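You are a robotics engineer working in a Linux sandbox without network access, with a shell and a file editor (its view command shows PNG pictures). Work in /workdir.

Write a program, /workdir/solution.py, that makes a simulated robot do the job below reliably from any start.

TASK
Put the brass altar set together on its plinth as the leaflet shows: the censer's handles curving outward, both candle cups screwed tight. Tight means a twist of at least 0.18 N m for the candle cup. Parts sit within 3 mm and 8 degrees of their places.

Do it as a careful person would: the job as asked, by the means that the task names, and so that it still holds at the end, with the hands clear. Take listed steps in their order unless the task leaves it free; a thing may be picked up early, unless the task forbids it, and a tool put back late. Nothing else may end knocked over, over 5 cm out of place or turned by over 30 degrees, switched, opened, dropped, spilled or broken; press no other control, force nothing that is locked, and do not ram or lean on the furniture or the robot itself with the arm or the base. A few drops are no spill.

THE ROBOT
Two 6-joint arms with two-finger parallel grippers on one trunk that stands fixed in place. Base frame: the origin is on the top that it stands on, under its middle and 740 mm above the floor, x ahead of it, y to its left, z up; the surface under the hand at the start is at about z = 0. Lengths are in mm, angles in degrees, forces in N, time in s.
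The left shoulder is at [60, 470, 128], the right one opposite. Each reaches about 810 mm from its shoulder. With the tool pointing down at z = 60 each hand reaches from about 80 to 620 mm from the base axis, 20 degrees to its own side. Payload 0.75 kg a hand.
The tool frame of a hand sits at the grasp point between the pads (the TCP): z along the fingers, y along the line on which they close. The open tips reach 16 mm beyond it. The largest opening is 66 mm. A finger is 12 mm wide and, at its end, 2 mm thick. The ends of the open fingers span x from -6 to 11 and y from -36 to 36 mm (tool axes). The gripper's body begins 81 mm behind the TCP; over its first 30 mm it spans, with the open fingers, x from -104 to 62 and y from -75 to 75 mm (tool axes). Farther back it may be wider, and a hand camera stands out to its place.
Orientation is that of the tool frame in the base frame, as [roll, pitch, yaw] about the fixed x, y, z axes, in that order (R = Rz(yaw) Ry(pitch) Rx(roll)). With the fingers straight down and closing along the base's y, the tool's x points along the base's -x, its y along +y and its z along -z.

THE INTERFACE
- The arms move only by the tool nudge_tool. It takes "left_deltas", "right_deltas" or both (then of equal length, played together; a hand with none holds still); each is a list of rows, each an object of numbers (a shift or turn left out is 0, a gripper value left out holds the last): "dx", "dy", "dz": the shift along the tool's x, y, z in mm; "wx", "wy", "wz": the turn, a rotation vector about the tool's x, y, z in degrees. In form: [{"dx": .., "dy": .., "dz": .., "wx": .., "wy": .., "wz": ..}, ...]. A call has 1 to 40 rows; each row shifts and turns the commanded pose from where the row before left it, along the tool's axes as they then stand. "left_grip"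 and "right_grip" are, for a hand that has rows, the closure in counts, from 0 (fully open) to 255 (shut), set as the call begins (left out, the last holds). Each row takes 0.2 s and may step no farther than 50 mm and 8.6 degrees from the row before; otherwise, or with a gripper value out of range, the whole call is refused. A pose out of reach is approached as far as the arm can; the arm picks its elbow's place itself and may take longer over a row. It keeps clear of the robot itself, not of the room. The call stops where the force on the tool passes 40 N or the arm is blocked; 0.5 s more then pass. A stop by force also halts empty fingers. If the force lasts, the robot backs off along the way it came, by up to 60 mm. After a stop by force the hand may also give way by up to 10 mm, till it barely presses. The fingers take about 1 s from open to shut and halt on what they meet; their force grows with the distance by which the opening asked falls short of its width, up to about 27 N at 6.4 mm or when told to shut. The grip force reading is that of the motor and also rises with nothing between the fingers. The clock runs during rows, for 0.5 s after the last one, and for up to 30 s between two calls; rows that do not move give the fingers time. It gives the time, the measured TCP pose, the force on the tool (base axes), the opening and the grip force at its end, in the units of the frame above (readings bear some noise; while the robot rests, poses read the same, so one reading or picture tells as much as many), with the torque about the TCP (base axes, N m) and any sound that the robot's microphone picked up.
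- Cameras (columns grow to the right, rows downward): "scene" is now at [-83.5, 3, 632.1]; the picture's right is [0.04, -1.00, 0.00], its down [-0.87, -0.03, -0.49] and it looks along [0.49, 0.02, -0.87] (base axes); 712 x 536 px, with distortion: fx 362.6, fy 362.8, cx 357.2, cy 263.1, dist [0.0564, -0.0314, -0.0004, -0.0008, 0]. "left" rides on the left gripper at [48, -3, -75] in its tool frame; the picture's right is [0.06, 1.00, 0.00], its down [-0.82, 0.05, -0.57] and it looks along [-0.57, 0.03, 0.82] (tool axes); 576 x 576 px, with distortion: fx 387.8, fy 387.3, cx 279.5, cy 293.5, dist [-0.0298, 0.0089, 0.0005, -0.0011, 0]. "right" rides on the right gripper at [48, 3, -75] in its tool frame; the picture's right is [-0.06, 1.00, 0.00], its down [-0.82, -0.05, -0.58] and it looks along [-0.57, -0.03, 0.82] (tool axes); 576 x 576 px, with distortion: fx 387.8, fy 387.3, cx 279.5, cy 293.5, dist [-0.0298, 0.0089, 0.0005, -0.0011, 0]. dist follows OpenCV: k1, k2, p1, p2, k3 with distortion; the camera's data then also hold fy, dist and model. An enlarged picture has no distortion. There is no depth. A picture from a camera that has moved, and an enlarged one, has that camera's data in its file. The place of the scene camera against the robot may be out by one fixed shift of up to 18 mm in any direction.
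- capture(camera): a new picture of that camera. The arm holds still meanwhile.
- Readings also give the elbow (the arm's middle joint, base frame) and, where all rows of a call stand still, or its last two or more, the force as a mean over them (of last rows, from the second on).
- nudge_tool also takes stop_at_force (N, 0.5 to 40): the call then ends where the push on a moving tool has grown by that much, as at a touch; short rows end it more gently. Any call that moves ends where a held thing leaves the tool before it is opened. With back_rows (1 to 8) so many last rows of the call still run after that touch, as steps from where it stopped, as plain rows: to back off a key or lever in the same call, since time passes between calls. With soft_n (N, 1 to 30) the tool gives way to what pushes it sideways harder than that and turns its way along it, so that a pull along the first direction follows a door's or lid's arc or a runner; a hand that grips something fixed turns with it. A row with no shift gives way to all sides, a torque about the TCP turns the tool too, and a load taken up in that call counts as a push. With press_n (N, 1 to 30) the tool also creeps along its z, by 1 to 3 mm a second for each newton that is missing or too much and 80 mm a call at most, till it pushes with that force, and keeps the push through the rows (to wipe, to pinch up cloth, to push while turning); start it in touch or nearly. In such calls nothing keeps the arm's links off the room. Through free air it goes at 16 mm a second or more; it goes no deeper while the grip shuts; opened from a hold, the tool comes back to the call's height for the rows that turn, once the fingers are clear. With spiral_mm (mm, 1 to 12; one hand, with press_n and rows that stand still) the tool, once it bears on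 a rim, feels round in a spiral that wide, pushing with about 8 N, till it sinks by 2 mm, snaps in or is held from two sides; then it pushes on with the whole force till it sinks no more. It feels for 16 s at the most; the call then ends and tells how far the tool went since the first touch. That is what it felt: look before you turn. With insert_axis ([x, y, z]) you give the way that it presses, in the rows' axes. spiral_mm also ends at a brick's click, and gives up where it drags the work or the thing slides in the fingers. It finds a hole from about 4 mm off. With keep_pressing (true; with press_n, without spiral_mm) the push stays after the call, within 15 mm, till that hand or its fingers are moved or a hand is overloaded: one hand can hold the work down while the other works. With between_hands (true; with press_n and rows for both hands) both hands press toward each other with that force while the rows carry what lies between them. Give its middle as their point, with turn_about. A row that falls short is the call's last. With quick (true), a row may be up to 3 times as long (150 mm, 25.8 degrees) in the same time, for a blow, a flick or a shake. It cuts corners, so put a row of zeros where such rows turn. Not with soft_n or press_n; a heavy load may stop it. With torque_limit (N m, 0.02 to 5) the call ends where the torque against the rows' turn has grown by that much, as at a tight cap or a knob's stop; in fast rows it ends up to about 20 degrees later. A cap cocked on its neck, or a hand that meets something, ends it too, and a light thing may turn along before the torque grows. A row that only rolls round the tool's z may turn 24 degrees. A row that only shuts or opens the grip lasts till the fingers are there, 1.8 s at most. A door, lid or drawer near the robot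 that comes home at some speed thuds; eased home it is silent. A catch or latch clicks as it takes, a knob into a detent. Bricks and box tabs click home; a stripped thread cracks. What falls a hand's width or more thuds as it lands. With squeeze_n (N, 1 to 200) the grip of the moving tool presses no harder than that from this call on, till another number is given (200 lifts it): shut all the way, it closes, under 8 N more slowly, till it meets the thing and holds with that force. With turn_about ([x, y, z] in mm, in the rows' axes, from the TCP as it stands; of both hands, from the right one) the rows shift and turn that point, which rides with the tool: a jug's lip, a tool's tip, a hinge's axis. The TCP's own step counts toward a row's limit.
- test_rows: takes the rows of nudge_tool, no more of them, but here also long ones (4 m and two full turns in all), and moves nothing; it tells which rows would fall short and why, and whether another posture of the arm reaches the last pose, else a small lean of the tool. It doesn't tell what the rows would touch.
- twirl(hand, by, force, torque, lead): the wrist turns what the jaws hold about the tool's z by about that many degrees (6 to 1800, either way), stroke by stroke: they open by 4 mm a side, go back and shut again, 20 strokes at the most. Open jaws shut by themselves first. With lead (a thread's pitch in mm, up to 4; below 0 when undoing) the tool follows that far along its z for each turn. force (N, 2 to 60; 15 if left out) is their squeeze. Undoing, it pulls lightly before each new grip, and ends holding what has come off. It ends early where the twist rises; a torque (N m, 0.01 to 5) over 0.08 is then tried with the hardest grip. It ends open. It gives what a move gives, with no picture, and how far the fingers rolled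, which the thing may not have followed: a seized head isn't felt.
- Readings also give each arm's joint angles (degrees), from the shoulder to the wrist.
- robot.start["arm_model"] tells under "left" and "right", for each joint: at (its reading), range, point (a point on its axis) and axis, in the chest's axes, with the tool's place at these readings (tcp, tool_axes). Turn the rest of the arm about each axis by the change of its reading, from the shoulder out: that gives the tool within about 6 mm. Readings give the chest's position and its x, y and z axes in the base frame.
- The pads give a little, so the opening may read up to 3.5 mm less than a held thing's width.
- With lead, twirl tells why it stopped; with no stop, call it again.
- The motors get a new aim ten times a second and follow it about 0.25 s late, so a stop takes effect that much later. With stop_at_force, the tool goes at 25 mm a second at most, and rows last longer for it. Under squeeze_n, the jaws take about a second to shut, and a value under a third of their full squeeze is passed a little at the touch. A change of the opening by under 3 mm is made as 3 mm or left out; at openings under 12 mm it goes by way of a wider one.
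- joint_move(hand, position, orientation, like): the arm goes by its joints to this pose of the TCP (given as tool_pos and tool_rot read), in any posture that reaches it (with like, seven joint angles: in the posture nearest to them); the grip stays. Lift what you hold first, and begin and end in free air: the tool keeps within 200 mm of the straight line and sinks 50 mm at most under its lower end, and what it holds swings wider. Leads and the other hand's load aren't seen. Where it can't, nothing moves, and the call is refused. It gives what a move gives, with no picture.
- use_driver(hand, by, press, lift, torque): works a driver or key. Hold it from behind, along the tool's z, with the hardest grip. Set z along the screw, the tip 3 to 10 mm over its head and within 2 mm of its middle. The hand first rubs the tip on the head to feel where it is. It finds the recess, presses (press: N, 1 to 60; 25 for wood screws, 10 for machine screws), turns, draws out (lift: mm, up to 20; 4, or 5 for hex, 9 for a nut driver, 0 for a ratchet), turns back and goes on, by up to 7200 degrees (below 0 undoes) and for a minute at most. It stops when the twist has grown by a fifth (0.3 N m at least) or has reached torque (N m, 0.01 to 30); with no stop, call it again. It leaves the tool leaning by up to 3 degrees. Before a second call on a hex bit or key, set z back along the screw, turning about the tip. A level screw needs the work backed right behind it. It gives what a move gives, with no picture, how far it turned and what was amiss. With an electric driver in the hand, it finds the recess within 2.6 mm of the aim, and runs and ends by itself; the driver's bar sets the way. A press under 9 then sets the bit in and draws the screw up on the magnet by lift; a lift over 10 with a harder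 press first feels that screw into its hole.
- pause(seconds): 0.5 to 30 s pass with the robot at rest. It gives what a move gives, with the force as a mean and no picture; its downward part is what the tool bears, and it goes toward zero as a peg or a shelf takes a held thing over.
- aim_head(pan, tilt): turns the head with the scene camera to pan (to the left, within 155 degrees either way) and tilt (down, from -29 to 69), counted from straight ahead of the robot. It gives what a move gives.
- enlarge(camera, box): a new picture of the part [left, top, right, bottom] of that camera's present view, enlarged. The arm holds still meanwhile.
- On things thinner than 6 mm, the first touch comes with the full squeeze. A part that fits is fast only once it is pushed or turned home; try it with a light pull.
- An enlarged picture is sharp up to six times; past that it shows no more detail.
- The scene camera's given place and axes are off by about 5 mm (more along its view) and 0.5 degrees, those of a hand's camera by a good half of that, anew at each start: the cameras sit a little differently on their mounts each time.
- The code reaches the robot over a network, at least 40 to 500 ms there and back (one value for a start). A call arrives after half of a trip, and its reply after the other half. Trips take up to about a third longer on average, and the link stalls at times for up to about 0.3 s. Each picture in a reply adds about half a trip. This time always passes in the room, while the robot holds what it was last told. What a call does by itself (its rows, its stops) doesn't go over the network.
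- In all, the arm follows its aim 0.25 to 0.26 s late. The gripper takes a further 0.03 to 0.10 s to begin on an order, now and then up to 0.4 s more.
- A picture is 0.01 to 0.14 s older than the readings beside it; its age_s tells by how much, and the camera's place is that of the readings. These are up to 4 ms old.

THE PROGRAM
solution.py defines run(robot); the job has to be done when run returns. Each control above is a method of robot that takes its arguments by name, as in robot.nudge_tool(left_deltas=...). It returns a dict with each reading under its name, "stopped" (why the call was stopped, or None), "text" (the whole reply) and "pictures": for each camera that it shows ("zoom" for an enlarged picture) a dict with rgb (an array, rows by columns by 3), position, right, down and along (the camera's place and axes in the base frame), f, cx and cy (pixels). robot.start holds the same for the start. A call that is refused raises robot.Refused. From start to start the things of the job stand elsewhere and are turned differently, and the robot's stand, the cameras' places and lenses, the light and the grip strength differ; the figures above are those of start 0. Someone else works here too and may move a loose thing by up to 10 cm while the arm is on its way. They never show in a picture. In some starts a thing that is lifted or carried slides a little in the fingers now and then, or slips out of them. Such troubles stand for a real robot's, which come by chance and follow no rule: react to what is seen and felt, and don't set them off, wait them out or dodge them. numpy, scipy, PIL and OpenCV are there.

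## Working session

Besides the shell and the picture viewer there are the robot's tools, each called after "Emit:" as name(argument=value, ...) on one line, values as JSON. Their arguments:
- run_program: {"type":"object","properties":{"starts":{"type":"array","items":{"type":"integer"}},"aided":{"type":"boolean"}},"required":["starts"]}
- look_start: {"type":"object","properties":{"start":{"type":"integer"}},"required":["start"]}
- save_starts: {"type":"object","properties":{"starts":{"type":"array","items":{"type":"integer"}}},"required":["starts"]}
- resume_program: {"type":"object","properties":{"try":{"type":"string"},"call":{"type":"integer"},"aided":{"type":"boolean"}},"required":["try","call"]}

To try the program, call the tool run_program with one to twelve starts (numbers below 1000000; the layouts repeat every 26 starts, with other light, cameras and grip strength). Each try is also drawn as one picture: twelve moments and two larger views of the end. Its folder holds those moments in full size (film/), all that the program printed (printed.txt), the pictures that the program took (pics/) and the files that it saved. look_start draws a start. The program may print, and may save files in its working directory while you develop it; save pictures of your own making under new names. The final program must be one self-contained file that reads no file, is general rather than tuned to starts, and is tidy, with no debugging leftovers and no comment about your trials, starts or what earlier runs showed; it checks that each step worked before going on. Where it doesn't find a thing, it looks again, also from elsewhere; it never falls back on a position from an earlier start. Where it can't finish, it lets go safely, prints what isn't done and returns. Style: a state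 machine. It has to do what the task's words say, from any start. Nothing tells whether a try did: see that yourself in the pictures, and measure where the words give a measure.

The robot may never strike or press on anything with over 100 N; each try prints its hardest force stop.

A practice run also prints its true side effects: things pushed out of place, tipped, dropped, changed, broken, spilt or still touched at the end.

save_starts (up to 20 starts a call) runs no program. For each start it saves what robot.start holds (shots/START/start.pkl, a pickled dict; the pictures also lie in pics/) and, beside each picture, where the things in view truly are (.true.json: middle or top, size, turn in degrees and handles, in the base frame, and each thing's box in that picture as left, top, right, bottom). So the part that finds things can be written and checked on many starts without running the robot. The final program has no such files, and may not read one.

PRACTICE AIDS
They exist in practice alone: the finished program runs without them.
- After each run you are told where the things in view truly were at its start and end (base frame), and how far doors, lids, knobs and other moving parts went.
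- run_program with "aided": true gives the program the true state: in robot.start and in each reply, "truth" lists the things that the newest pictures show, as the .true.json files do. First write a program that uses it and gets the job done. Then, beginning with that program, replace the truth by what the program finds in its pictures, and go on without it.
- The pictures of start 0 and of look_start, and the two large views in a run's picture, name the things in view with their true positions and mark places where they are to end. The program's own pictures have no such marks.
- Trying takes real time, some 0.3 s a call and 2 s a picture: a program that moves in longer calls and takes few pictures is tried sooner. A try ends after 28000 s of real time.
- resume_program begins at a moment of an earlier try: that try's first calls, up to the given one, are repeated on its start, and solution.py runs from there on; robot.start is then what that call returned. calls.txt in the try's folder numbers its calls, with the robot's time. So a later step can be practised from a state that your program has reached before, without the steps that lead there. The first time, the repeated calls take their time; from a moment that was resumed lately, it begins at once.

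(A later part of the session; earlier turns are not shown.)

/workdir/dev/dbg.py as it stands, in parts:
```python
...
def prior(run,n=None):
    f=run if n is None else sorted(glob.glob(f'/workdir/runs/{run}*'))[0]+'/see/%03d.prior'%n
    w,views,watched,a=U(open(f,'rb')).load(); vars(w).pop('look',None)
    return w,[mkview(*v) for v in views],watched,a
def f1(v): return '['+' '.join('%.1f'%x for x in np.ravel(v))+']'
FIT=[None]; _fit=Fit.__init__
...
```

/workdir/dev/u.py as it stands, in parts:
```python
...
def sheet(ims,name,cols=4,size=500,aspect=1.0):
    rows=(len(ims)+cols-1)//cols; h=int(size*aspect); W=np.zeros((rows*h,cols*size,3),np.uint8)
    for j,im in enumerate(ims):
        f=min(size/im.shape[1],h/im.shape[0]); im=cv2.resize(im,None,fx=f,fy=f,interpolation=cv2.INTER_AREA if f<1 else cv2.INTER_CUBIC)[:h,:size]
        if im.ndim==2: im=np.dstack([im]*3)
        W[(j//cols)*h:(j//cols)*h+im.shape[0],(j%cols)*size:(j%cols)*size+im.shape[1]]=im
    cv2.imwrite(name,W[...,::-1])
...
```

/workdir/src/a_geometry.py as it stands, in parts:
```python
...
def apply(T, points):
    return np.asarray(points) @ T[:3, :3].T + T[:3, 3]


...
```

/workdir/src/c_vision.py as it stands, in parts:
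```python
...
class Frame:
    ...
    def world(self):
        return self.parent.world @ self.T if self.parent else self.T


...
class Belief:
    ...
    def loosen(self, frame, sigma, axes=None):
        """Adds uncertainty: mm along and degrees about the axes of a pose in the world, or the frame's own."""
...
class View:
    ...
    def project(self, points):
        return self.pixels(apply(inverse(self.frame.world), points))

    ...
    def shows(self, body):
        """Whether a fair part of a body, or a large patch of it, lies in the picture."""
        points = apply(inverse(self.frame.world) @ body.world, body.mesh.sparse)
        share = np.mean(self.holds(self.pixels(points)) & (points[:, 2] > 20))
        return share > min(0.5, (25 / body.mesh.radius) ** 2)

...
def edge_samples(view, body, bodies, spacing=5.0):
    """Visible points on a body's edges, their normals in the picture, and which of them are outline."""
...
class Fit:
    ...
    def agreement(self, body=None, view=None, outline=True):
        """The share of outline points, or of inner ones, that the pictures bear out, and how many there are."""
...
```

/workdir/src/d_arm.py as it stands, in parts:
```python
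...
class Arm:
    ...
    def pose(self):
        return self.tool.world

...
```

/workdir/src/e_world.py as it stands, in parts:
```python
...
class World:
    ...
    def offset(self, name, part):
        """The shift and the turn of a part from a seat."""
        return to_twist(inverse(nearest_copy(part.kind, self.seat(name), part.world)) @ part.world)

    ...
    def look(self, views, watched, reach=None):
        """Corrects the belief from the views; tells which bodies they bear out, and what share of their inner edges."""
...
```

```bash
cd /workdir; cat solution.py
```

```text
import sys,os; sys.path.insert(0,'/workdir/dev')
import dbg
def run(robot): dbg.run(robot,limit=12,hook=dbg.dropper(int(os.getcwd().split('start')[-1]),0.6))
```

Emit:
run_program(starts=[21,24,25,29,34,38])

```text
start 21: the program ran to its end; ended at 2106 s after 1415 calls; force stops 0; side effects: none; picture: runs/026_start21/film.png
truly, at the start (base frame, mm): altar plinth middle [459.0, 68.0, 15.0], turned -94.0 degrees; censer stand middle [320.0, 165.0, 19.0], turned 4.0 degrees; censer bowl middle [318.0, 42.0, 36.0], turned 72.0 degrees; censer lid middle [499.0, 357.0, 31.0], turned -176.0 degrees; censer handle middle [221.0, -133.0, 6.0], turned 130.0 degrees; candlestick foot middle [197.0, 36.0, 55.0], turned -78.0 degrees; candlestick stem middle [211.0, 116.0, 28.0], turned 19.0 degrees; drip dish middle [193.0, 198.0, 8.0], turned 41.0 degrees; censer handle middle [582.0, -279.0, 6.0], turned 145.0 degrees; candlestick foot middle [137.0, -181.0, 55.0], turned 79.0 degrees; candlestick stem middle [560.0, -174.0, 28.0], turned 38.0 degrees; drip dish middle [264.0, -239.0, 8.0], turned 8.0 degrees; candle cup middle [238.0, 282.0, 13.0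], turned 37.0 degrees; candle cup middle [317.0, -97.0, 13.0], turned -36.0 degrees; handle block middle [465.0, -230.0, 12.0], turned -90.0 degrees; altar set leaflet middle [668.0, 78.0, 133.0], turned -90.0 degrees
truly, at the end (base frame, mm): altar plinth middle [459.0, 68.0, 15.0], turned -94.0 degrees; censer stand middle [460.0, 67.0, 43.0], turned 86.0 degrees; censer bowl middle [460.0, 67.0, 86.0], turned -93.0 degrees; censer lid middle [459.0, 68.0, 146.0], turned 87.0 degrees; censer handle middle [463.0, 138.0, 122.0], turned 87.0 degrees; candlestick foot middle [467.0, 202.0, 79.0], turned -94.0 degrees; candlestick stem middle [467.0, 203.0, 86.0], turned -101.0 degrees; drip dish middle [467.0, 202.0, 122.0], turned 147.0 degrees; censer handle middle [456.0, -3.0, 122.0], turned -93.0 degrees; candlestick foot middle [450.0, -67.0, 79.0], turned -4.0 degrees; candlestick stem middle [449.0, -66.0, 86.0], turned 32.0 degrees; drip dish middle [449.0, -66.0, 122.0], turned -126.0 degrees; candle cup middle [467.0, 202.0, 144.0], turned 70.0 degrees; candle cup middle [345.0, -93.0, 13.0], turned -6.0 degrees; altar set leaflet middle [669.0, 78.0, 133.0], turned -90.0 degrees; handle block middle [465.0, -230.0, 12.0], turned -90.0 degrees
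203:DROP bowl; !230:hand_over:the fingers have not closed on the censer bowl; 274:set_down; 413:DROP handle; 506:insert; 557:insert; 603:insert; !658:insert:the censer handle does not go in; 717:insert; 768:insert; 815:insert; !873:insert:the censer handle does not go in; 1064:DROP stem; 1097:set_down; 1174:DROP dish; 1261:set_down; 1338:DROP cup; 1364:DROP cup
[1415 2105s 1926r] choose

start 24: the program ran to its end; ended at 1386 s after 931 calls; force stops 0; side effects: none; picture: runs/026_start24/film.png
truly, at the start (base frame, mm): altar plinth middle [455.0, 95.0, 15.0], turned -98.0 degrees; censer stand middle [313.0, 209.0, 19.0], turned 38.0 degrees; censer bowl middle [277.0, -10.0, 36.0], turned -71.0 degrees; censer lid middle [477.0, 419.0, 31.0], turned 55.0 degrees; censer handle middle [257.0, -227.0, 6.0], turned -82.0 degrees; candlestick foot middle [339.0, 598.0, 55.0], turned -70.0 degrees; candlestick stem middle [293.0, 434.0, 28.0], turned -116.0 degrees; drip dish middle [282.0, 350.0, 8.0], turned 120.0 degrees; censer handle middle [382.0, -199.0, 6.0], turned -27.0 degrees; candlestick foot middle [291.0, -132.0, 55.0], turned 178.0 degrees; candlestick stem middle [526.0, -261.0, 28.0], turned 146.0 degrees; drip dish middle [353.0, -363.0, 8.0], turned 124.0 degrees; candle cup middle [147.0, 292.0, 13.0], turned 66.0 degrees; candle cup middle [570.0, -139.0, 13.0], turned -125.0 degrees; handle block middle [465.0, -180.0, 12.0], turned -90.0 degrees
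truly, at the end (base frame, mm): altar plinth middle [455.0, 95.0, 15.0], turned -98.0 degrees; censer stand middle [455.0, 95.0, 43.0], turned 83.0 degrees; censer bowl middle [454.0, 96.0, 86.0], turned 84.0 degrees; censer lid middle [454.0, 96.0, 146.0], turned -96.0 degrees; censer handle middle [447.0, 26.0, 122.0], turned -96.0 degrees; candlestick foot middle [472.0, 230.0, 79.0], turned 82.0 degrees; candlestick stem middle [472.0, 230.0, 86.0], turned -92.0 degrees; drip dish middle [472.0, 230.0, 122.0], turned 109.0 degrees; censer handle middle [462.0, 166.0, 122.0], turned 84.0 degrees; candlestick foot middle [436.0, -39.0, 79.0], turned 82.0 degrees; candlestick stem middle [436.0, -38.0, 86.0], turned -91.0 degrees; drip dish middle [436.0, -39.0, 122.0], turned 68.0 degrees; candle cup middle [472.0, 230.0, 144.0], turned 110.0 degrees; candle cup middle [571.0, -141.0, 13.0], turned -129.0 degrees; altar set leaflet middle [674.0, 134.0, 133.0], turned -90.0 degrees; handle block middle [465.0, -180.0, 12.0], turned -90.0 degrees
67:DROP foot; 91:DROP foot; 190:reach; 266:DROP bowl; 391:DROP handle; 534:insert; 560:DROP stem; 585:DROP stem; 657:set_down; 737:DROP dish; 761:DROP dish; 878:DROP cup
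[931 1385s 1168r] choose

start 25: the program ran to its end; ended at 1560 s after 1006 calls; force stops 0; side effects: none; picture: runs/026_start25/film.png
truly, at the start (base frame, mm): altar plinth middle [370.0, 50.0, 15.0], turned -90.0 degrees; censer stand middle [220.0, 238.0, 19.0], turned -146.0 degrees; censer bowl middle [176.0, -52.0, 36.0], turned 106.0 degrees; censer lid middle [383.0, 338.0, 31.0], turned -68.0 degrees; censer handle middle [564.0, -311.0, 6.0], turned -76.0 degrees; candlestick foot middle [60.0, 326.0, 55.0], turned -57.0 degrees; candlestick stem middle [240.0, 69.0, 28.0], turned -110.0 degrees; drip dish middle [490.0, 341.0, 8.0], turned 154.0 degrees; censer handle middle [508.0, -320.0, 6.0], turned 159.0 degrees; candlestick foot middle [217.0, -181.0, 55.0], turned -101.0 degrees; candlestick stem middle [458.0, -21.0, 28.0], turned -79.0 degrees; drip dish middle [100.0, -225.0, 8.0], turned 104.0 degrees; candle cup middle [150.0, 83.0, 13.0], turned -107.0 degrees; candle cup middle [141.0, -350.0, 13.0], turned -129.0 degrees; handle block middle [415.0, -230.0, 12.0], turned -90.0 degrees; altar set leaflet middle [607.0, 42.0, 133.0], turned -94.0 degrees
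truly, at the end (base frame, mm): altar plinth middle [370.0, 50.0, 15.0], turned -90.0 degrees; censer stand middle [370.0, 50.0, 43.0], turned 90.0 degrees; censer bowl middle [370.0, 49.0, 86.0], turned 92.0 degrees; censer lid middle [369.0, 50.0, 146.0], turned -88.0 degrees; censer handle middle [367.0, 120.0, 122.0], turned 92.0 degrees; candlestick foot middle [370.0, 185.0, 79.0], turned 0.0 degrees; candlestick stem middle [370.0, 185.0, 86.0], turned -116.0 degrees; drip dish middle [370.0, 185.0, 122.0], turned -29.0 degrees; censer handle middle [372.0, -20.0, 122.0], turned -88.0 degrees; candlestick foot middle [370.0, -85.0, 79.0], turned 180.0 degrees; candlestick stem middle [370.0, -84.0, 86.0], turned -143.0 degrees; drip dish middle [370.0, -84.0, 122.0], turned 173.0 degrees; candle cup middle [370.0, 185.0, 144.0], turned -47.0 degrees; candle cup middle [26.0, -317.0, 13.0], turned -160.0 degrees; altar set leaflet middle [618.0, 44.0, 133.0], turned -92.0 degrees; handle block middle [415.0, -230.0, 12.0], turned -90.0 degrees
67:DROP foot; 78:DROP foot; 210:reach; 272:DROP lid; 468:DROP stem; 495:DROP stem; 546:search; 552:search; 556:search; 560:search; 564:search; 574:search; 582:search; 629:set_down; 800:DROP cup; 825:DROP cup; 887:insert; 940:insert; 980:insert
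[1006 1560s 1433r] choose

start 29: the program ran to its end; ended at 1410 s after 854 calls; force stops 0; side effects: none; picture: runs/026_start29/film.png
truly, at the start (base frame, mm): altar plinth middle [403.0, 135.0, 15.0], turned -89.0 degrees; censer stand middle [277.0, 316.0, 19.0], turned 82.0 degrees; censer bowl middle [264.0, 181.0, 36.0], turned -111.0 degrees; censer lid middle [459.0, 421.0, 31.0], turned 1.0 degrees; censer handle middle [601.0, -219.0, 6.0], turned 140.0 degrees; candlestick foot middle [185.0, 327.0, 55.0], turned -151.0 degrees; candlestick stem middle [463.0, 552.0, 28.0], turned -55.0 degrees; drip dish middle [266.0, 449.0, 8.0], turned 76.0 degrees; censer handle middle [173.0, 19.0, 6.0], turned 160.0 degrees; candlestick foot middle [380.0, -212.0, 55.0], turned -123.0 degrees; candlestick stem middle [64.0, -54.0, 28.0], turned -22.0 degrees; drip dish middle [385.0, -122.0, 8.0], turned 18.0 degrees; candle cup middle [353.0, 470.0, 13.0], turned -51.0 degrees; candle cup middle [295.0, -143.0, 13.0], turned 4.0 degrees; handle block middle [465.0, -130.0, 12.0], turned -90.0 degrees
truly, at the end (base frame, mm): altar plinth middle [403.0, 135.0, 15.0], turned -89.0 degrees; censer stand middle [402.0, 134.0, 43.0], turned 91.0 degrees; censer bowl middle [402.0, 134.0, 86.0], turned -89.0 degrees; censer lid middle [402.0, 135.0, 146.0], turned 91.0 degrees; censer handle middle [404.0, 63.0, 122.0], turned -89.0 degrees; candlestick foot middle [402.0, 270.0, 79.0], turned 0.0 degrees; candlestick stem middle [403.0, -1.0, 86.0], turned 129.0 degrees; drip dish middle [402.0, 271.0, 122.0], turned 124.0 degrees; censer handle middle [400.0, 204.0, 122.0], turned 91.0 degrees; candlestick foot middle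 [404.0, -1.0, 79.0], turned 1.0 degrees; candlestick stem middle [401.0, 270.0, 86.0], turned -99.0 degrees; drip dish middle [404.0, -2.0, 122.0], turned -91.0 degrees; candle cup middle [402.0, 270.0, 144.0], turned -163.0 degrees; candle cup middle [295.0, -143.0, 13.0], turned 4.0 degrees; altar set leaflet middle [669.0, 167.0, 133.0], turned -92.0 degrees; handle block middle [465.0, -130.0, 12.0], turned -90.0 degrees
69:DROP foot; 93:DROP foot; 157:set_down; 501:DROP stem; !577:align:the seat of the first stem is not where it should be; !590:align:the seat of the first stem is not where it should be; !603:align:the seat of the first stem is not where it should be; !616:align:the seat of the first stem is not where it should be; !630:align:the seat of the first stem is not where it should be; 641:set_down
[854 1409s 1189r] choose

start 34: the program ran to its end; ended at 1259 s after 790 calls; force stops 0; side effects: none; picture: runs/026_start34/film.png
truly, at the start (base frame, mm): altar plinth middle [423.0, 119.0, 15.0], turned 89.0 degrees; censer stand middle [272.0, 91.0, 19.0], turned -49.0 degrees; censer bowl middle [259.0, -77.0, 36.0], turned -9.0 degrees; censer lid middle [526.0, 432.0, 31.0], turned 139.0 degrees; censer handle middle [302.0, -199.0, 6.0], turned -10.0 degrees; candlestick foot middle [395.0, 364.0, 55.0], turned -11.0 degrees; candlestick stem middle [184.0, 374.0, 28.0], turned 66.0 degrees; drip dish middle [302.0, 458.0, 8.0], turned -146.0 degrees; censer handle middle [201.0, -183.0, 6.0], turned 27.0 degrees; candlestick foot middle [385.0, -186.0, 55.0], turned 104.0 degrees; candlestick stem middle [418.0, -298.0, 28.0], turned 136.0 degrees; drip dish middle [548.0, -261.0, 8.0], turned 27.0 degrees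; candle cup middle [312.0, 277.0, 13.0], turned -32.0 degrees; candle cup middle [137.0, -199.0, 13.0], turned -91.0 degrees; handle block middle [465.0, -180.0, 12.0], turned -90.0 degrees; altar set leaflet middle [613.0, 82.0, 133.0], turned -89.0 degrees
truly, at the end (base frame, mm): altar plinth middle [423.0, 118.0, 15.0], turned 89.0 degrees; censer stand middle [423.0, 119.0, 43.0], turned 89.0 degrees; censer bowl middle [424.0, 119.0, 86.0], turned -91.0 degrees; censer lid middle [424.0, 118.0, 146.0], turned 89.0 degrees; censer handle middle [426.0, 190.0, 122.0], turned 89.0 degrees; candlestick foot middle [425.0, 253.0, 79.0], turned -91.0 degrees; candlestick stem middle [425.0, 253.0, 86.0], turned 156.0 degrees; drip dish middle [425.0, 253.0, 122.0], turned -138.0 degrees; censer handle middle [422.0, 48.0, 122.0], turned -91.0 degrees; candlestick foot middle [421.0, -16.0, 79.0], turned -1.0 degrees; candlestick stem middle [421.0, -15.0, 86.0], turned 170.0 degrees; drip dish middle [421.0, -16.0, 122.0], turned 98.0 degrees; candle cup middle [312.0, 277.0, 13.0], turned -32.0 degrees; candle cup middle [421.0, -16.0, 144.0], turned -157.0 degrees; handle block middle [465.0, -180.0, 12.0], turned -90.0 degrees; altar set leaflet middle [613.0, 82.0, 133.0], turned -89.0 degrees
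67:DROP foot; 162:reach; 318:DROP handle; 342:DROP handle; 521:DROP stem; 596:DROP dish; 626:DROP dish; 744:DROP cup
[790 1258s 1059r] choose

start 38: the program ran to its end; ended at 1777 s after 1016 calls; force stops 0; side effects: none; picture: runs/026_start38/film.png
truly, at the start (base frame, mm): altar plinth middle [454.0, 77.0, 15.0], turned -89.0 degrees; censer stand middle [168.0, 137.0, 19.0], turned 46.0 degrees; censer bowl middle [308.0, -335.0, 36.0], turned -55.0 degrees; censer lid middle [298.0, 242.0, 31.0], turned 40.0 degrees; censer handle middle [87.0, -100.0, 6.0], turned -140.0 degrees; candlestick foot middle [213.0, 477.0, 55.0], turned -109.0 degrees; candlestick stem middle [428.0, 379.0, 28.0], turned 148.0 degrees; drip dish middle [396.0, 505.0, 8.0], turned -41.0 degrees; censer handle middle [219.0, -103.0, 6.0], turned -155.0 degrees; candlestick foot middle [279.0, 8.0, 55.0], turned 71.0 degrees; candlestick stem middle [340.0, -151.0, 28.0], turned -60.0 degrees; drip dish middle [506.0, -298.0, 8.0], turned -45.0 degrees; candle cup middle [236.0, 406.0, 13.0], turned -167.0 degrees; candle cup middle [133.0, 15.0, 13.0], turned 62.0 degrees; handle block middle [465.0, -180.0, 12.0], turned -90.0 degrees
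truly, at the end (base frame, mm): altar plinth middle [454.0, 77.0, 15.0], turned -89.0 degrees; censer stand middle [455.0, 78.0, 43.0], turned -89.0 degrees; censer bowl middle [455.0, 78.0, 86.0], turned 91.0 degrees; censer lid middle [455.0, 78.0, 146.0], turned -89.0 degrees; censer handle middle [456.0, 8.0, 122.0], turned -89.0 degrees; candlestick foot middle [453.0, 212.0, 79.0], turned -89.0 degrees; candlestick stem middle [453.0, 211.0, 86.0], turned 26.0 degrees; drip dish middle [453.0, 212.0, 122.0], turned -50.0 degrees; censer handle middle [453.0, 149.0, 122.0], turned 91.0 degrees; candlestick foot middle [455.0, -58.0, 79.0], turned 91.0 degrees; candlestick stem middle [455.0, -58.0, 86.0], turned -98.0 degrees; drip dish middle [455.0, -58.0, 122.0], turned -166.0 degrees; candle cup middle [381.0, -55.0, 18.0], turned 155.0 degrees; candle cup middle [453.0, 212.0, 144.0], turned -118.0 degrees; altar set leaflet middle [637.0, 61.0, 133.0], turned -93.0 degrees; handle block middle [465.0, -180.0, 12.0], turned -90.0 degrees
67:DROP foot; 91:DROP foot; 206:DROP stand; 272:set_down; 301:DROP bowl; 325:set_down; 403:DROP lid; 476:DROP handle; 502:DROP handle; !588:grasp:the left arm was stopped: stopped in row 6 (left hand): the held thing; !724:carry:the right arm was stopped: stopped in row 7 (right hand): the held thi; 789:DROP dish; 813:DROP dish; 937:DROP cup; 961:DROP cup
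[1016 1775s 1334r] choose
```

```bash
cd /workdir/dev; cat tr.sh; sh tr.sh 026_start21 413 560 70 170
```

```text
#!/bin/bash
# tr.sh RUN from to [lines]
awk -v a=$2 -v b=$3 '/^\[/{n=substr($1,2)+0} n>=a&&n<=b' /workdir/runs/$1*/trace.txt | grep -v "push\|\] choose\|\] survey\|\] decide\|look.*plinth" | cut -c1-${5:-130} | head -${4:-40}
[413 710s 529r] carry seat:l12 first handle
Trouble in 'carry': DROP handle
[418 722s 536r] recover 
   forget handle [285.7 74.8 155.4]
   found handle q0.89 [419.4 8.4 44.2] tilt 90
[423 730s 543r] reach take:l50 seat:l40 first handle
   look 63 s1.8 handle:75/- 
[428 741s 549r] reach take:l30 seat:l60 first handle
   look 64 s0.7 handle:91/- 
[434 747s 553r] grasp 
      shut 11.5 of 12.0 force 21.5
   look 65 s0.3 handle:80 
[446 764s 564r] carry seat:l59 first handle
[449 779s 576r] align 
      offset [3.4 -1.1 20.5 -1.9 -1.3 -0.3]
      offset [1.0 -2.2 21.4 -1.3 -0.5 -0.8]
      offset [0.9 -0.5 21.7 -0.6 -0.4 -0.1]
[467 796s 598r] insert 
      offset [-0.7 -1.0 15.1 -0.3 -2.1 0.2]
[475 804s 609r] align 
      offset [0.9 0.9 18.6 -0.2 0.0 -0.0]
      offset [0.1 -0.2 21.4 -0.0 -0.4 0.0]
[489 816s 624r] insert 
      offset [-0.6 -1.7 15.2 -0.7 -2.2 0.7]
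[498 826s 636r] align 
      offset [0.3 -1.1 19.6 -0.6 -0.5 0.7]
      offset [0.4 -1.1 21.0 0.1 -0.1 0.2]
[506 832s 647r] insert 
      offset [-0.4 -1.8 15.2 -0.2 -1.6 0.3]
[515 842s 662r] align 
      offset [-0.0 -0.7 20.4 0.0 -0.5 -0.0]
[520 846s 668r] insert 
      offset [-0.5 -0.8 15.3 -0.6 -3.6 -0.1]
[529 855s 681r] align 
      offset [0.5 -0.2 19.2 -0.3 -1.1 -0.5]
      offset [-1.1 -0.4 22.0 -0.1 -0.1 -0.0]
[542 867s 695r] insert 
      offset [-0.8 -1.2 15.5 -0.4 0.1 0.3]
[550 875s 707r] align 
      offset [-0.0 1.6 19.7 0.1 0.2 0.3]
[557 881s 715r] insert 
      offset [-0.5 -1.9 15.4 -0.1 -1.1 0.1]
```

```bash
cd /workdir/dev; sh tr.sh 026_start21 560 1000 150 120 | grep -v "align $" | awk 'NR%1==0' | grep -v "^\[.*insert" | cut -c1-100 | awk '/offset/{printf "%s", substr($0,13); next}{print "\n" $0}' | cut -c1-700 | head -50; awk '/^\[467/,/^\[498/' ../runs/026_start21/trace.txt | cut -c1-150
```

```text
 [1.7 -1.3 20.0 -0.2 0.5 -0.2] [-0.4 1.0 22.1 0.0 0.2 0.2] [-0.7 -1.0 15.4 -0.2 -0.1 0.5] [-2.4 -0.1 20.5 -0.2 0.3 0.3] [-0.6 -2.6 15.3 -0.2 0.1 0.3] [-2.0 -1.3 20.9 -0.3 0.1 0.1] [-0.4 -1.4 15.4 -0.2 -1.4 0.6] [0.5 -2.0 19.7 -0.0 0.5 0.2] [-2.1 -0.0 21.8 -0.1 0.2 -0.1] [-2.1 -0.2 15.5 -0.3 0.5 0.2] [-2.8 0.3 21.3 -0.2 0.4 -0.3] [-0.4 -2.0 15.2 0.0 -0.9 -0.1] [-0.0 0.2 19.6 0.2 0.4 -0.6] [-0.5 1.5 15.8 -0.2 0.1 0.2] [0.3 2.9 20.8 0.0 0.3 0.1] [-2.9 -2.4 15.8 -0.3 0.1 0.5]
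Trouble in 'insert': the censer handle does not go in

[664 980s 856r] recover 

   look 99 s0.3 handle:- 

[671 1000s 873r] carry seat:l64 first handle
 [-0.5 -0.2 26.9 0.1 0.1 0.2] [0.2 -0.4 20.2 0.1 0.3 0.3] [-0.7 0.1 15.9 0.0 -0.2 0.2] [-1.6 1.0 21.3 0.2 0.3 0.0] [-0.7 -0.3 15.7 0.3 -0.2 0.5] [-0.7 1.0 20.1 0.5 -0.1 0.1] [-0.7 -0.0 15.8 0.1 -0.0 0.5] [-0.6 0.5 21.6 0.1 0.2 0.6] [-0.6 -0.2 15.7 -0.1 -0.8 0.0] [-1.0 0.4 20.4 0.2 0.5 -0.1] [-3.8 -1.8 16.2 -0.5 -2.7 0.3] [-2.1 0.8 19.2 -0.2 0.3 -0.1] [1.2 -0.5 22.2 -0.1 0.1 -0.1] [-0.3 -1.2 15.5 0.1 -1.5 0.3] [0.2 0.4 19.4 0.4 0.1 -0.0] [-0.3 1.2 21.6 -0.1 -0.2 -0.1] [-0.6 0.6 15.8 -0.1 0.1 0.1] [-0.5 0.8 20.9 0.2 -0.0 -0.1] [-0.7 -2.2 15.8 0.1 -0.3 0.1] [-1.4 -2.0 21.1 0.3 -0.4 -0.0] [-0.7 -0.6 15.9 -0.3 -1.3 0.3] [0.4 -0.2 19.5 0.1 -0.1 0.1] [-1.3 0.1 21.8 -0.0 -0.1 -0.2] [-1.0 0.1 16.0 -0
Trouble in 'insert': the censer handle does not go in

[881 1208s 1149r] recover 

   look 131 s0.6 handle:- 

[888 1228s 1166r] carry seat:l68 first handle
 [0.1 -0.3 28.4 0.9 1.2 0.1] [0.0 -1.0 23.3 -0.1 0.2 -0.1] [0.5 -1.5 12.2 -0.1 -0.4 -0.3] [-0.7 -2.7 23.4 -0.1 -0.2 -1.6] [-1.0 -0.0 22.9 0.3 0.1 -0.1] [-0.1 -1.3 0.6 -0.1 0.1 0.4]
[932 1280s 1228r] release 
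 [-0.3 -0.4 0.7 -0.3 3.1 0.3]
[937 1286s 1236r] reach take:r0 offe:r30 rece:l61 seat:l30 second handle

   look 140 s2.9 handle:76/76 

[945 1312s 1250r] grasp 

      shut 11.1 of 11.5 force 22.6

   look 141 s0.4 handle:75 

[954 1323s 1258r] hand_over offe:r29 rece:l61 seat:l30 second handle

   look 142 s0.5 handle:94 

   look 143 s2.1 handle:90/94 

      shut 11.5 of 12.0 force 22.5

   look 144 s0.5 handle:98 

[972 1367s 1295r] carry seat:l31 second handle
 [-0.7 0.6 27.9 0.4 -0.6 0.4] [0.1 0.0 22.1 0.2 0.1 -0.3] [-0.0 0.2 1.0 0.2 -2.1 0.5]
[990 1387s 1320r] release 
 [-0.3 0.1 0.9 0.1 3.1 -0.8]
[995 1393s 1327r] reach take:l0 seat:l0 second stem

   look 149 s0.5 stem:98/94 
[467 796s 598r] insert 
      push [0.2 -1.4 -3.9] miss [0.3 -1.2 2.7] F [5.8 -0.6 7.5]
      push [-0.3 1.2 -4.1] miss [0.7 0.5 3.1] F [0.5 1.8 7.7]
      push [-0.7 -0.5 -4.1] miss [0.7 0.7 3.8] F [-2.4 3.5 7.0]
      push [-0.7 -0.7 -4.1] miss [0.8 0.8 4.0] F [-2.2 3.4 7.4]
   look 69 s8.7 handle:-/91/35 plinth:83/92/38 foot:62/92/81 stand:75/88/21 bowl:100/76/91 lid:99/98/94 NOT foot
      offset [-0.7 -1.0 15.1 -0.3 -2.1 0.2]
      push [0.0 0.0 5.9] miss [-2.0 -0.5 -1.7] F [-1.6 0.2 -8.2]
[475 804s 609r] align 
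   look 70 s3.4 handle:100/92/37 plinth:90/91/43 foot:79/94/83 stand:50/78/- bowl:91/87/86 lid:98/99/94 NOT foot
      offset [0.9 0.9 18.6 -0.2 0.0 -0.0]
   look 71 s2.0 handle:100/87/48 plinth:90/92/48 foot:86/93/83 stand:80/78/- bowl:85/86/86 lid:96/98/95 NOT foot
      offset [0.1 -0.2 21.4 -0.0 -0.4 0.0]
[489 816s 624r] insert 
      push [-0.5 0.6 -4.0] miss [-0.4 0.2 0.6] F [2.4 -1.0 5.0]
      push [0.4 -0.2 -4.0] miss [0.3 -0.5 3.1] F [0.4 2.4 6.3]
      push [-0.3 0.5 -4.1] miss [0.5 0.8 3.1] F [-2.6 3.5 6.2]
      push [-0.5 -0.8 -4.1] miss [1.4 0.7 4.1] F [-10.2 6.1 4.4]
      push [-1.4 -0.7 -4.1] miss [2.3 0.3 4.3] F [-13.3 6.8 2.9]
   look 72 s7.0 handle:-/88/42 plinth:85/90/43 foot:72/94/78 stand:100/77/33 bowl:94/77/89 lid:94/99/93 NOT foot
      offset [-0.6 -1.7 15.2 -0.7 -2.2 0.7]
      push [0.0 0.0 5.8] miss [-0.2 -0.7 -0.6] F [-1.4 0.6 -8.3]
[498 826s 636r] align 
```

```bash
cd /workdir/dev; cat sh.py; python sh.py 026_start21 69_0 69_1 69_2 72_0 72_1 72_2
```

```text
from u import *
import glob
run=sorted(glob.glob('/workdir/runs/'+sys.argv[1]+'*'))[0]; ims=[]
for a in sys.argv[2:]:
    f=run+'/dbg/%03d_%s.jpg'%(int(a.split('_')[0]),a.split('_')[1] if '_' in a else '0'); ims.append(cv2.imread(f)[...,::-1])
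sheet(ims,'/tmp/x.png',min(3,len(ims)),640 if len(ims)>2 else 800,.9)
```

View /tmp/x.png

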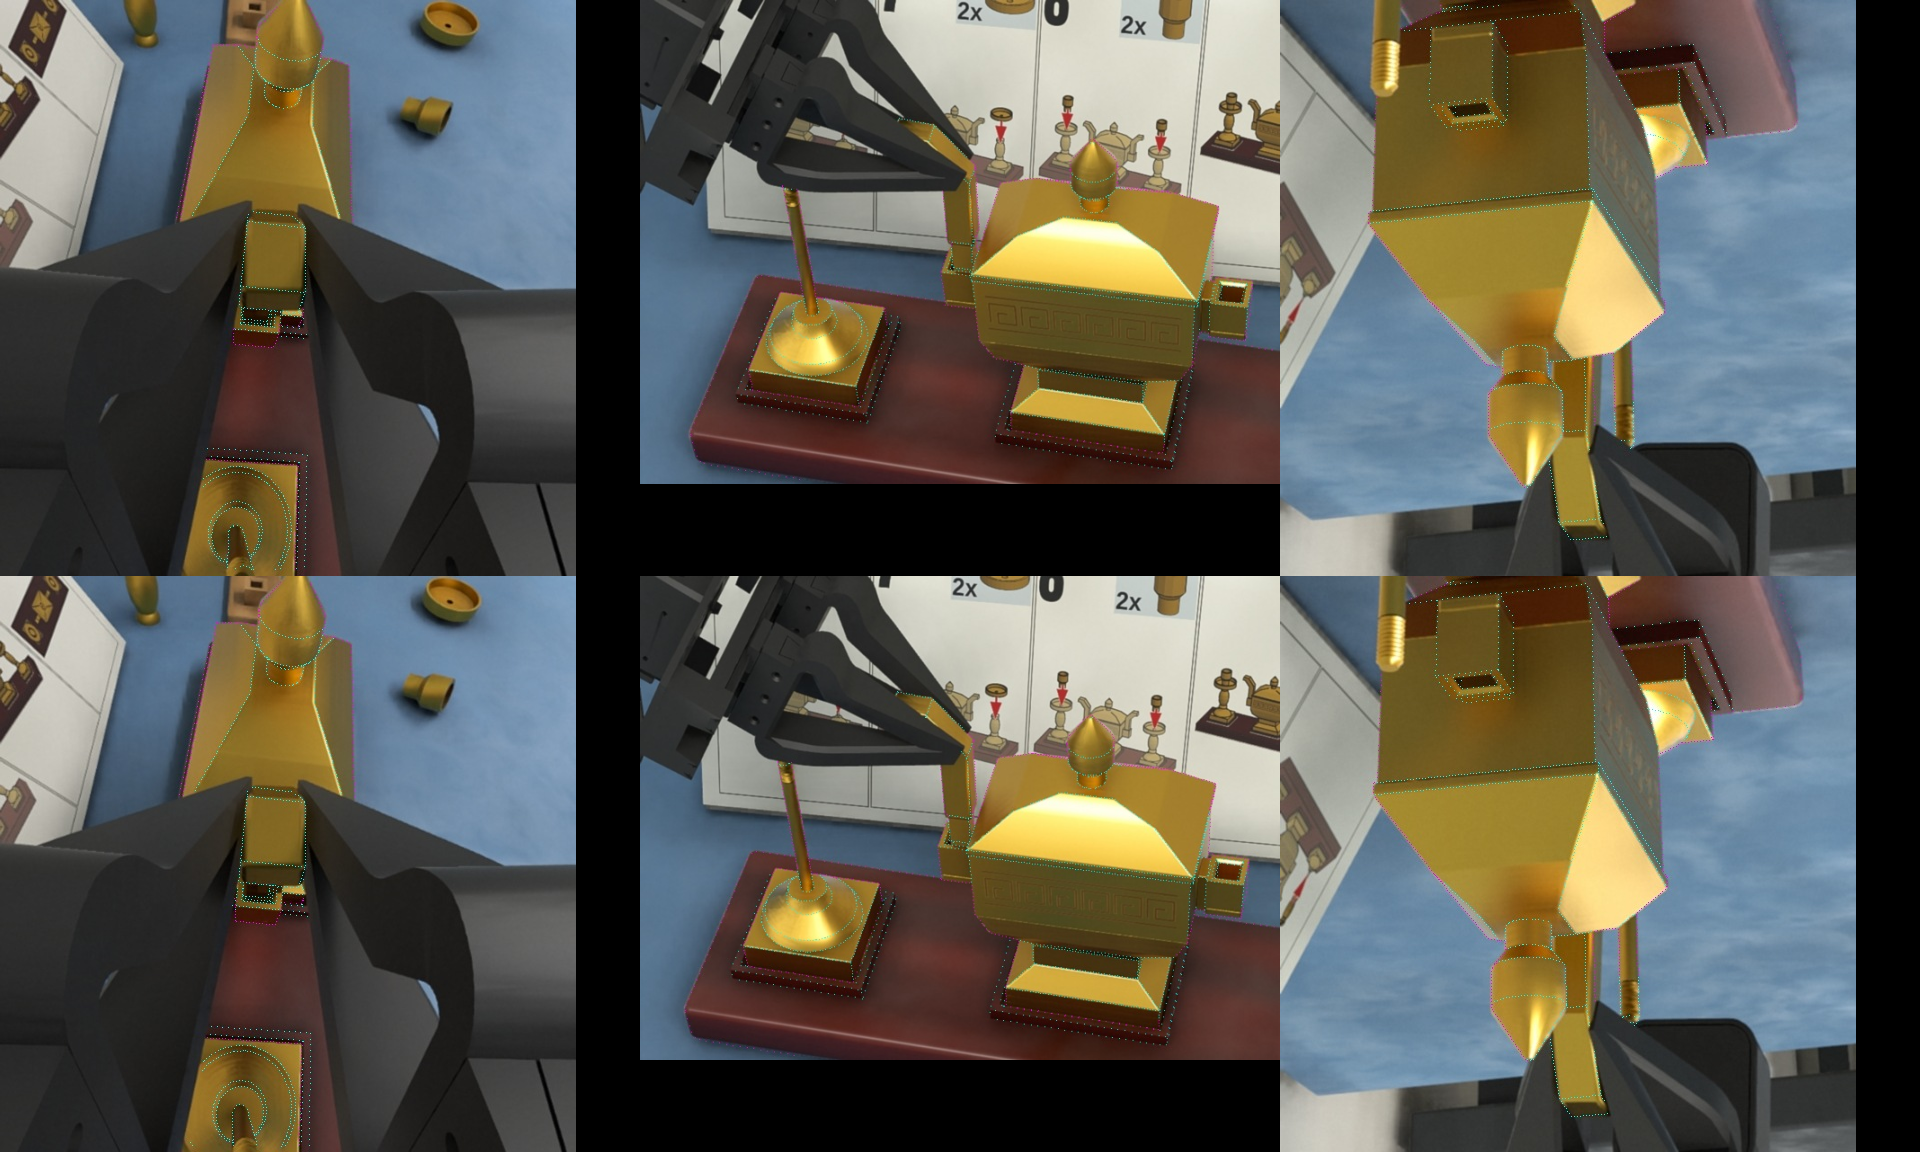

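```bash
cd /workdir/dev; cat zl.py; cat > t78.py <<'E'
from dbg import *
ims=[]
for n in map(int,sys.argv[2:]):
    w,views,watched,a=prior(sys.argv[1],n); part=watched[0]; w.look(views,watched)
    for v in views[:2]:
        c=v.project(part.world[:3,3]).astype(int); r=45
        raw=v.rgb.clip(0,255).astype(np.uint8); x0,y0=max(c[0]-r,0),max(c[1]-r,0)
        crop=cv2.resize(raw[y0:y0+2*r,x0:x0+2*r],None,fx=5,fy=5,interpolation=cv2.INTER_CUBIC); im=crop.copy()
        for b in watched:
            if not v.shows(b): continue
            p,nn,o=edge_samples(v,b,w.bodies,2.0)
            for q,oo in zip((v.project(apply(b.world,p))-(x0,y0)+.5)*5,o): cv2.circle(im,tuple(map(int,q)),1,(255,0,255) if b is part else (0,255,255),-1)
        ims+=[crop,im]
sheet(ims,'/tmp/x.png',4,450,1)
E
python t78.py 026_start21 69 71 133
```

```text
"""Zoomed crops round the held part's origin, plain and with the posterior overlay: zl.py RUN n_view ..."""
from dbg import *
ims=[]
for a in sys.argv[2:]:
    n,i=map(int,a.split('_')); w,views,watched,args=prior(sys.argv[1],n); w.look(views,watched,*args); v=views[i]; v.frame=v.camera
    part=watched[0]; c=v.project(apply(part.world,(0,0,10))); r=int(v.scale(part.world[:3,3])*32); x,y=c.astype(int); S=4
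    full=[cv2.resize(v.rgb.clip(0,255).astype(np.uint8),None,fx=S,fy=S,interpolation=cv2.INTER_CUBIC),draw(v,w.bodies,[b for b in watched if v.shows(b)],S)]
    ims+=[f[max(0,y-r)*S:(y+r)*S,max(0,x-r)*S:(x+r)*S] for f in full]
sheet(ims,'/tmp/x.png',4,450,1)
```

View /tmp/x.png

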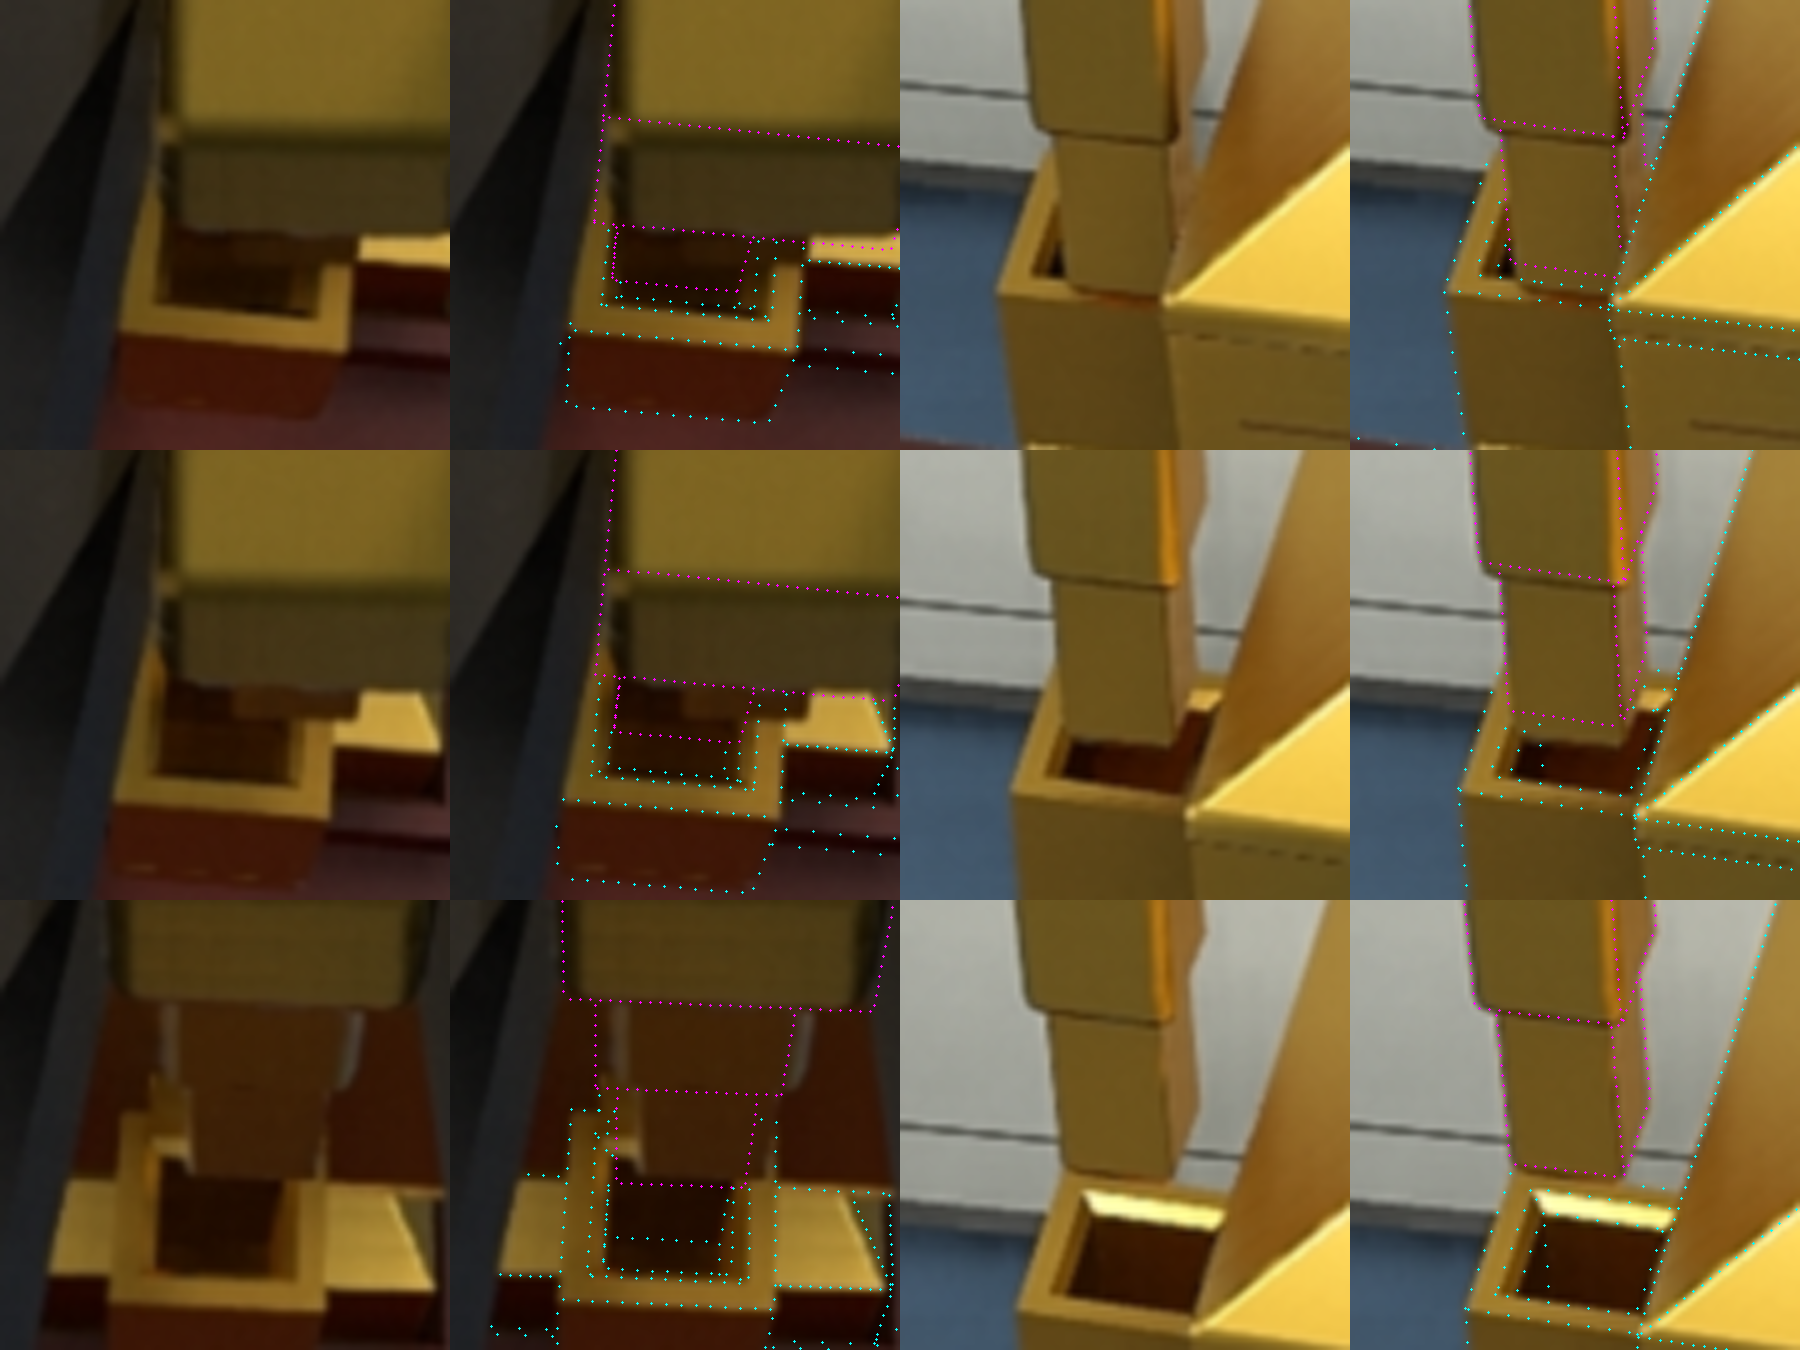

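```bash
cd /workdir/dev; cat > t79.py <<'E'
from dbg import *
run=sys.argv[1]; place=sys.argv[2]
for n in map(int,sys.argv[3:]):
    out=[]
    for s in (0,1.5,3,5):
        w,views,watched,a=prior(run,n); part=watched[0]; arm=next(a for a in w.arms if a.load is part)
        w.belief.loosen(part,np.array([.3,.15,.3,1,1,1])*s,arm.pose@pose(p=PINCH))
        seen=w.look(views,watched); f=FIT[0]
        out.append(f"{f1(w.offset(place,part))} {f.agreement(part)[0]:.2f}/{f.agreement(part,outline=False)[0]:.2f}")
    print(n,' | '.join(out))
E
python t79.py 026_start21 "first handle" 66 67 68 69 70 71 72 73 80 90 101 110 133
```

```text
66 [3.3 -0.8 20.5 -1.6 -1.2 -0.1] 0.58/0.77 | [4.3 -3.9 21.0 -4.3 -1.9 2.0] 0.71/0.62 | [4.8 -4.0 18.7 -3.4 -1.8 6.7] 0.73/0.39 | [5.3 -4.2 18.6 -3.2 -2.0 9.8] 0.74/0.38
67 [1.0 -2.1 21.4 -1.3 -0.5 -0.8] 0.65/0.73 | [1.6 -4.0 21.6 -3.0 -0.9 -0.3] 0.74/0.71 | [3.0 -5.0 20.0 -2.6 -0.6 13.4] 0.85/0.27 | [3.1 -5.1 19.8 -2.3 -0.4 14.5] 0.87/0.28
68 [0.9 -0.5 21.8 -0.6 -0.4 -0.1] 0.77/0.74 | [1.1 -0.9 21.9 -0.9 -0.5 0.5] 0.79/0.70 | [1.3 -1.8 21.8 -1.7 -0.6 0.2] 0.79/0.67 | [1.3 -1.8 21.6 -1.8 -0.7 -0.0] 0.80/0.67
69 [-0.7 -1.0 15.1 -0.3 -2.1 0.2] 0.76/0.73 | [0.0 -3.6 15.3 -2.7 -2.6 0.5] 0.86/0.68 | [-2.0 3.3 16.4 3.7 -0.8 2.7] 0.90/0.89 | [-2.0 3.3 16.5 3.7 -0.9 3.4] 0.94/0.86
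70 [0.9 0.9 18.7 -0.2 0.0 -0.0] 0.72/0.73 | [1.1 0.5 18.5 -0.4 -0.2 0.8] 0.70/0.69 | [1.1 0.5 18.8 -0.3 -0.1 1.2] 0.71/0.72 | [1.1 0.5 18.8 -0.3 -0.1 1.2] 0.72/0.73
71 [0.1 -0.2 21.5 -0.0 -0.3 0.0] 0.73/0.72 | [0.5 -1.7 21.4 -1.3 -0.6 0.6] 0.77/0.69 | [0.5 -1.7 21.5 -1.3 -0.6 0.8] 0.79/0.70 | [0.2 -0.4 21.5 -0.0 -0.5 1.5] 0.74/0.72
72 [-0.7 -1.7 15.3 -0.7 -2.1 0.7] 0.74/0.74 | [-0.4 -2.6 15.3 -1.5 -2.3 1.8] 0.78/0.70 | [-0.3 -2.7 15.4 -1.3 -2.4 2.8] 0.77/0.69 | [0.0 -2.5 14.1 -0.8 -2.9 4.7] 0.92/0.59
73 [0.3 -1.1 19.6 -0.6 -0.5 0.7] 0.82/0.71 | [0.8 -2.9 19.7 -2.1 -0.9 2.0] 0.80/0.65 | [2.2 -3.5 17.1 -1.8 -1.4 11.4] 0.77/0.38 | [2.1 -3.7 15.9 -1.4 -0.2 15.0] 0.80/0.28
80 [-0.7 -1.2 15.5 -0.4 0.1 0.3] 0.84/0.71 | [-0.7 -1.4 15.5 -0.5 0.0 1.1] 0.82/0.69 | [-0.5 -1.4 15.6 -0.1 -0.1 2.7] 0.82/0.70 | [-2.3 4.0 16.7 5.0 1.5 4.0] 0.91/0.93
90 [0.5 -2.0 19.7 -0.0 0.6 0.2] 0.85/0.69 | [0.4 -1.6 19.7 0.4 0.6 0.7] 0.85/0.69 | [0.9 -3.1 19.6 -0.9 0.2 0.8] 0.85/0.67 | [0.9 -3.1 19.6 -0.9 0.2 0.7] 0.85/0.66
101 [-0.5 -0.2 26.9 0.1 0.0 0.2] 0.75/0.69 | [-0.7 0.6 26.9 0.6 0.3 -1.3] 0.76/0.63 | [-1.7 1.6 27.8 1.4 1.9 -8.1] 0.63/0.61 | [-1.8 1.8 27.8 1.7 2.4 -9.2] 0.65/0.53
110 [-1.0 0.4 20.4 0.2 0.5 -0.1] 0.85/0.74 | [-0.9 -0.3 20.3 -0.3 0.4 -0.1] 0.88/0.74 | [-0.7 -1.4 20.9 -2.1 0.3 0.1] 0.81/0.60 | [-0.7 -1.4 21.0 -2.3 0.3 -0.3] 0.89/0.58
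133 [-0.0 0.2 28.5 1.3 1.3 0.3] 0.79/0.80 | [-0.0 -0.0 28.4 1.1 1.3 -0.3] 0.79/0.76 | [0.1 -0.3 28.3 0.8 1.2 -0.6] 0.74/0.73 | [-0.1 0.1 28.8 0.6 1.2 -0.3] 0.79/0.70
```

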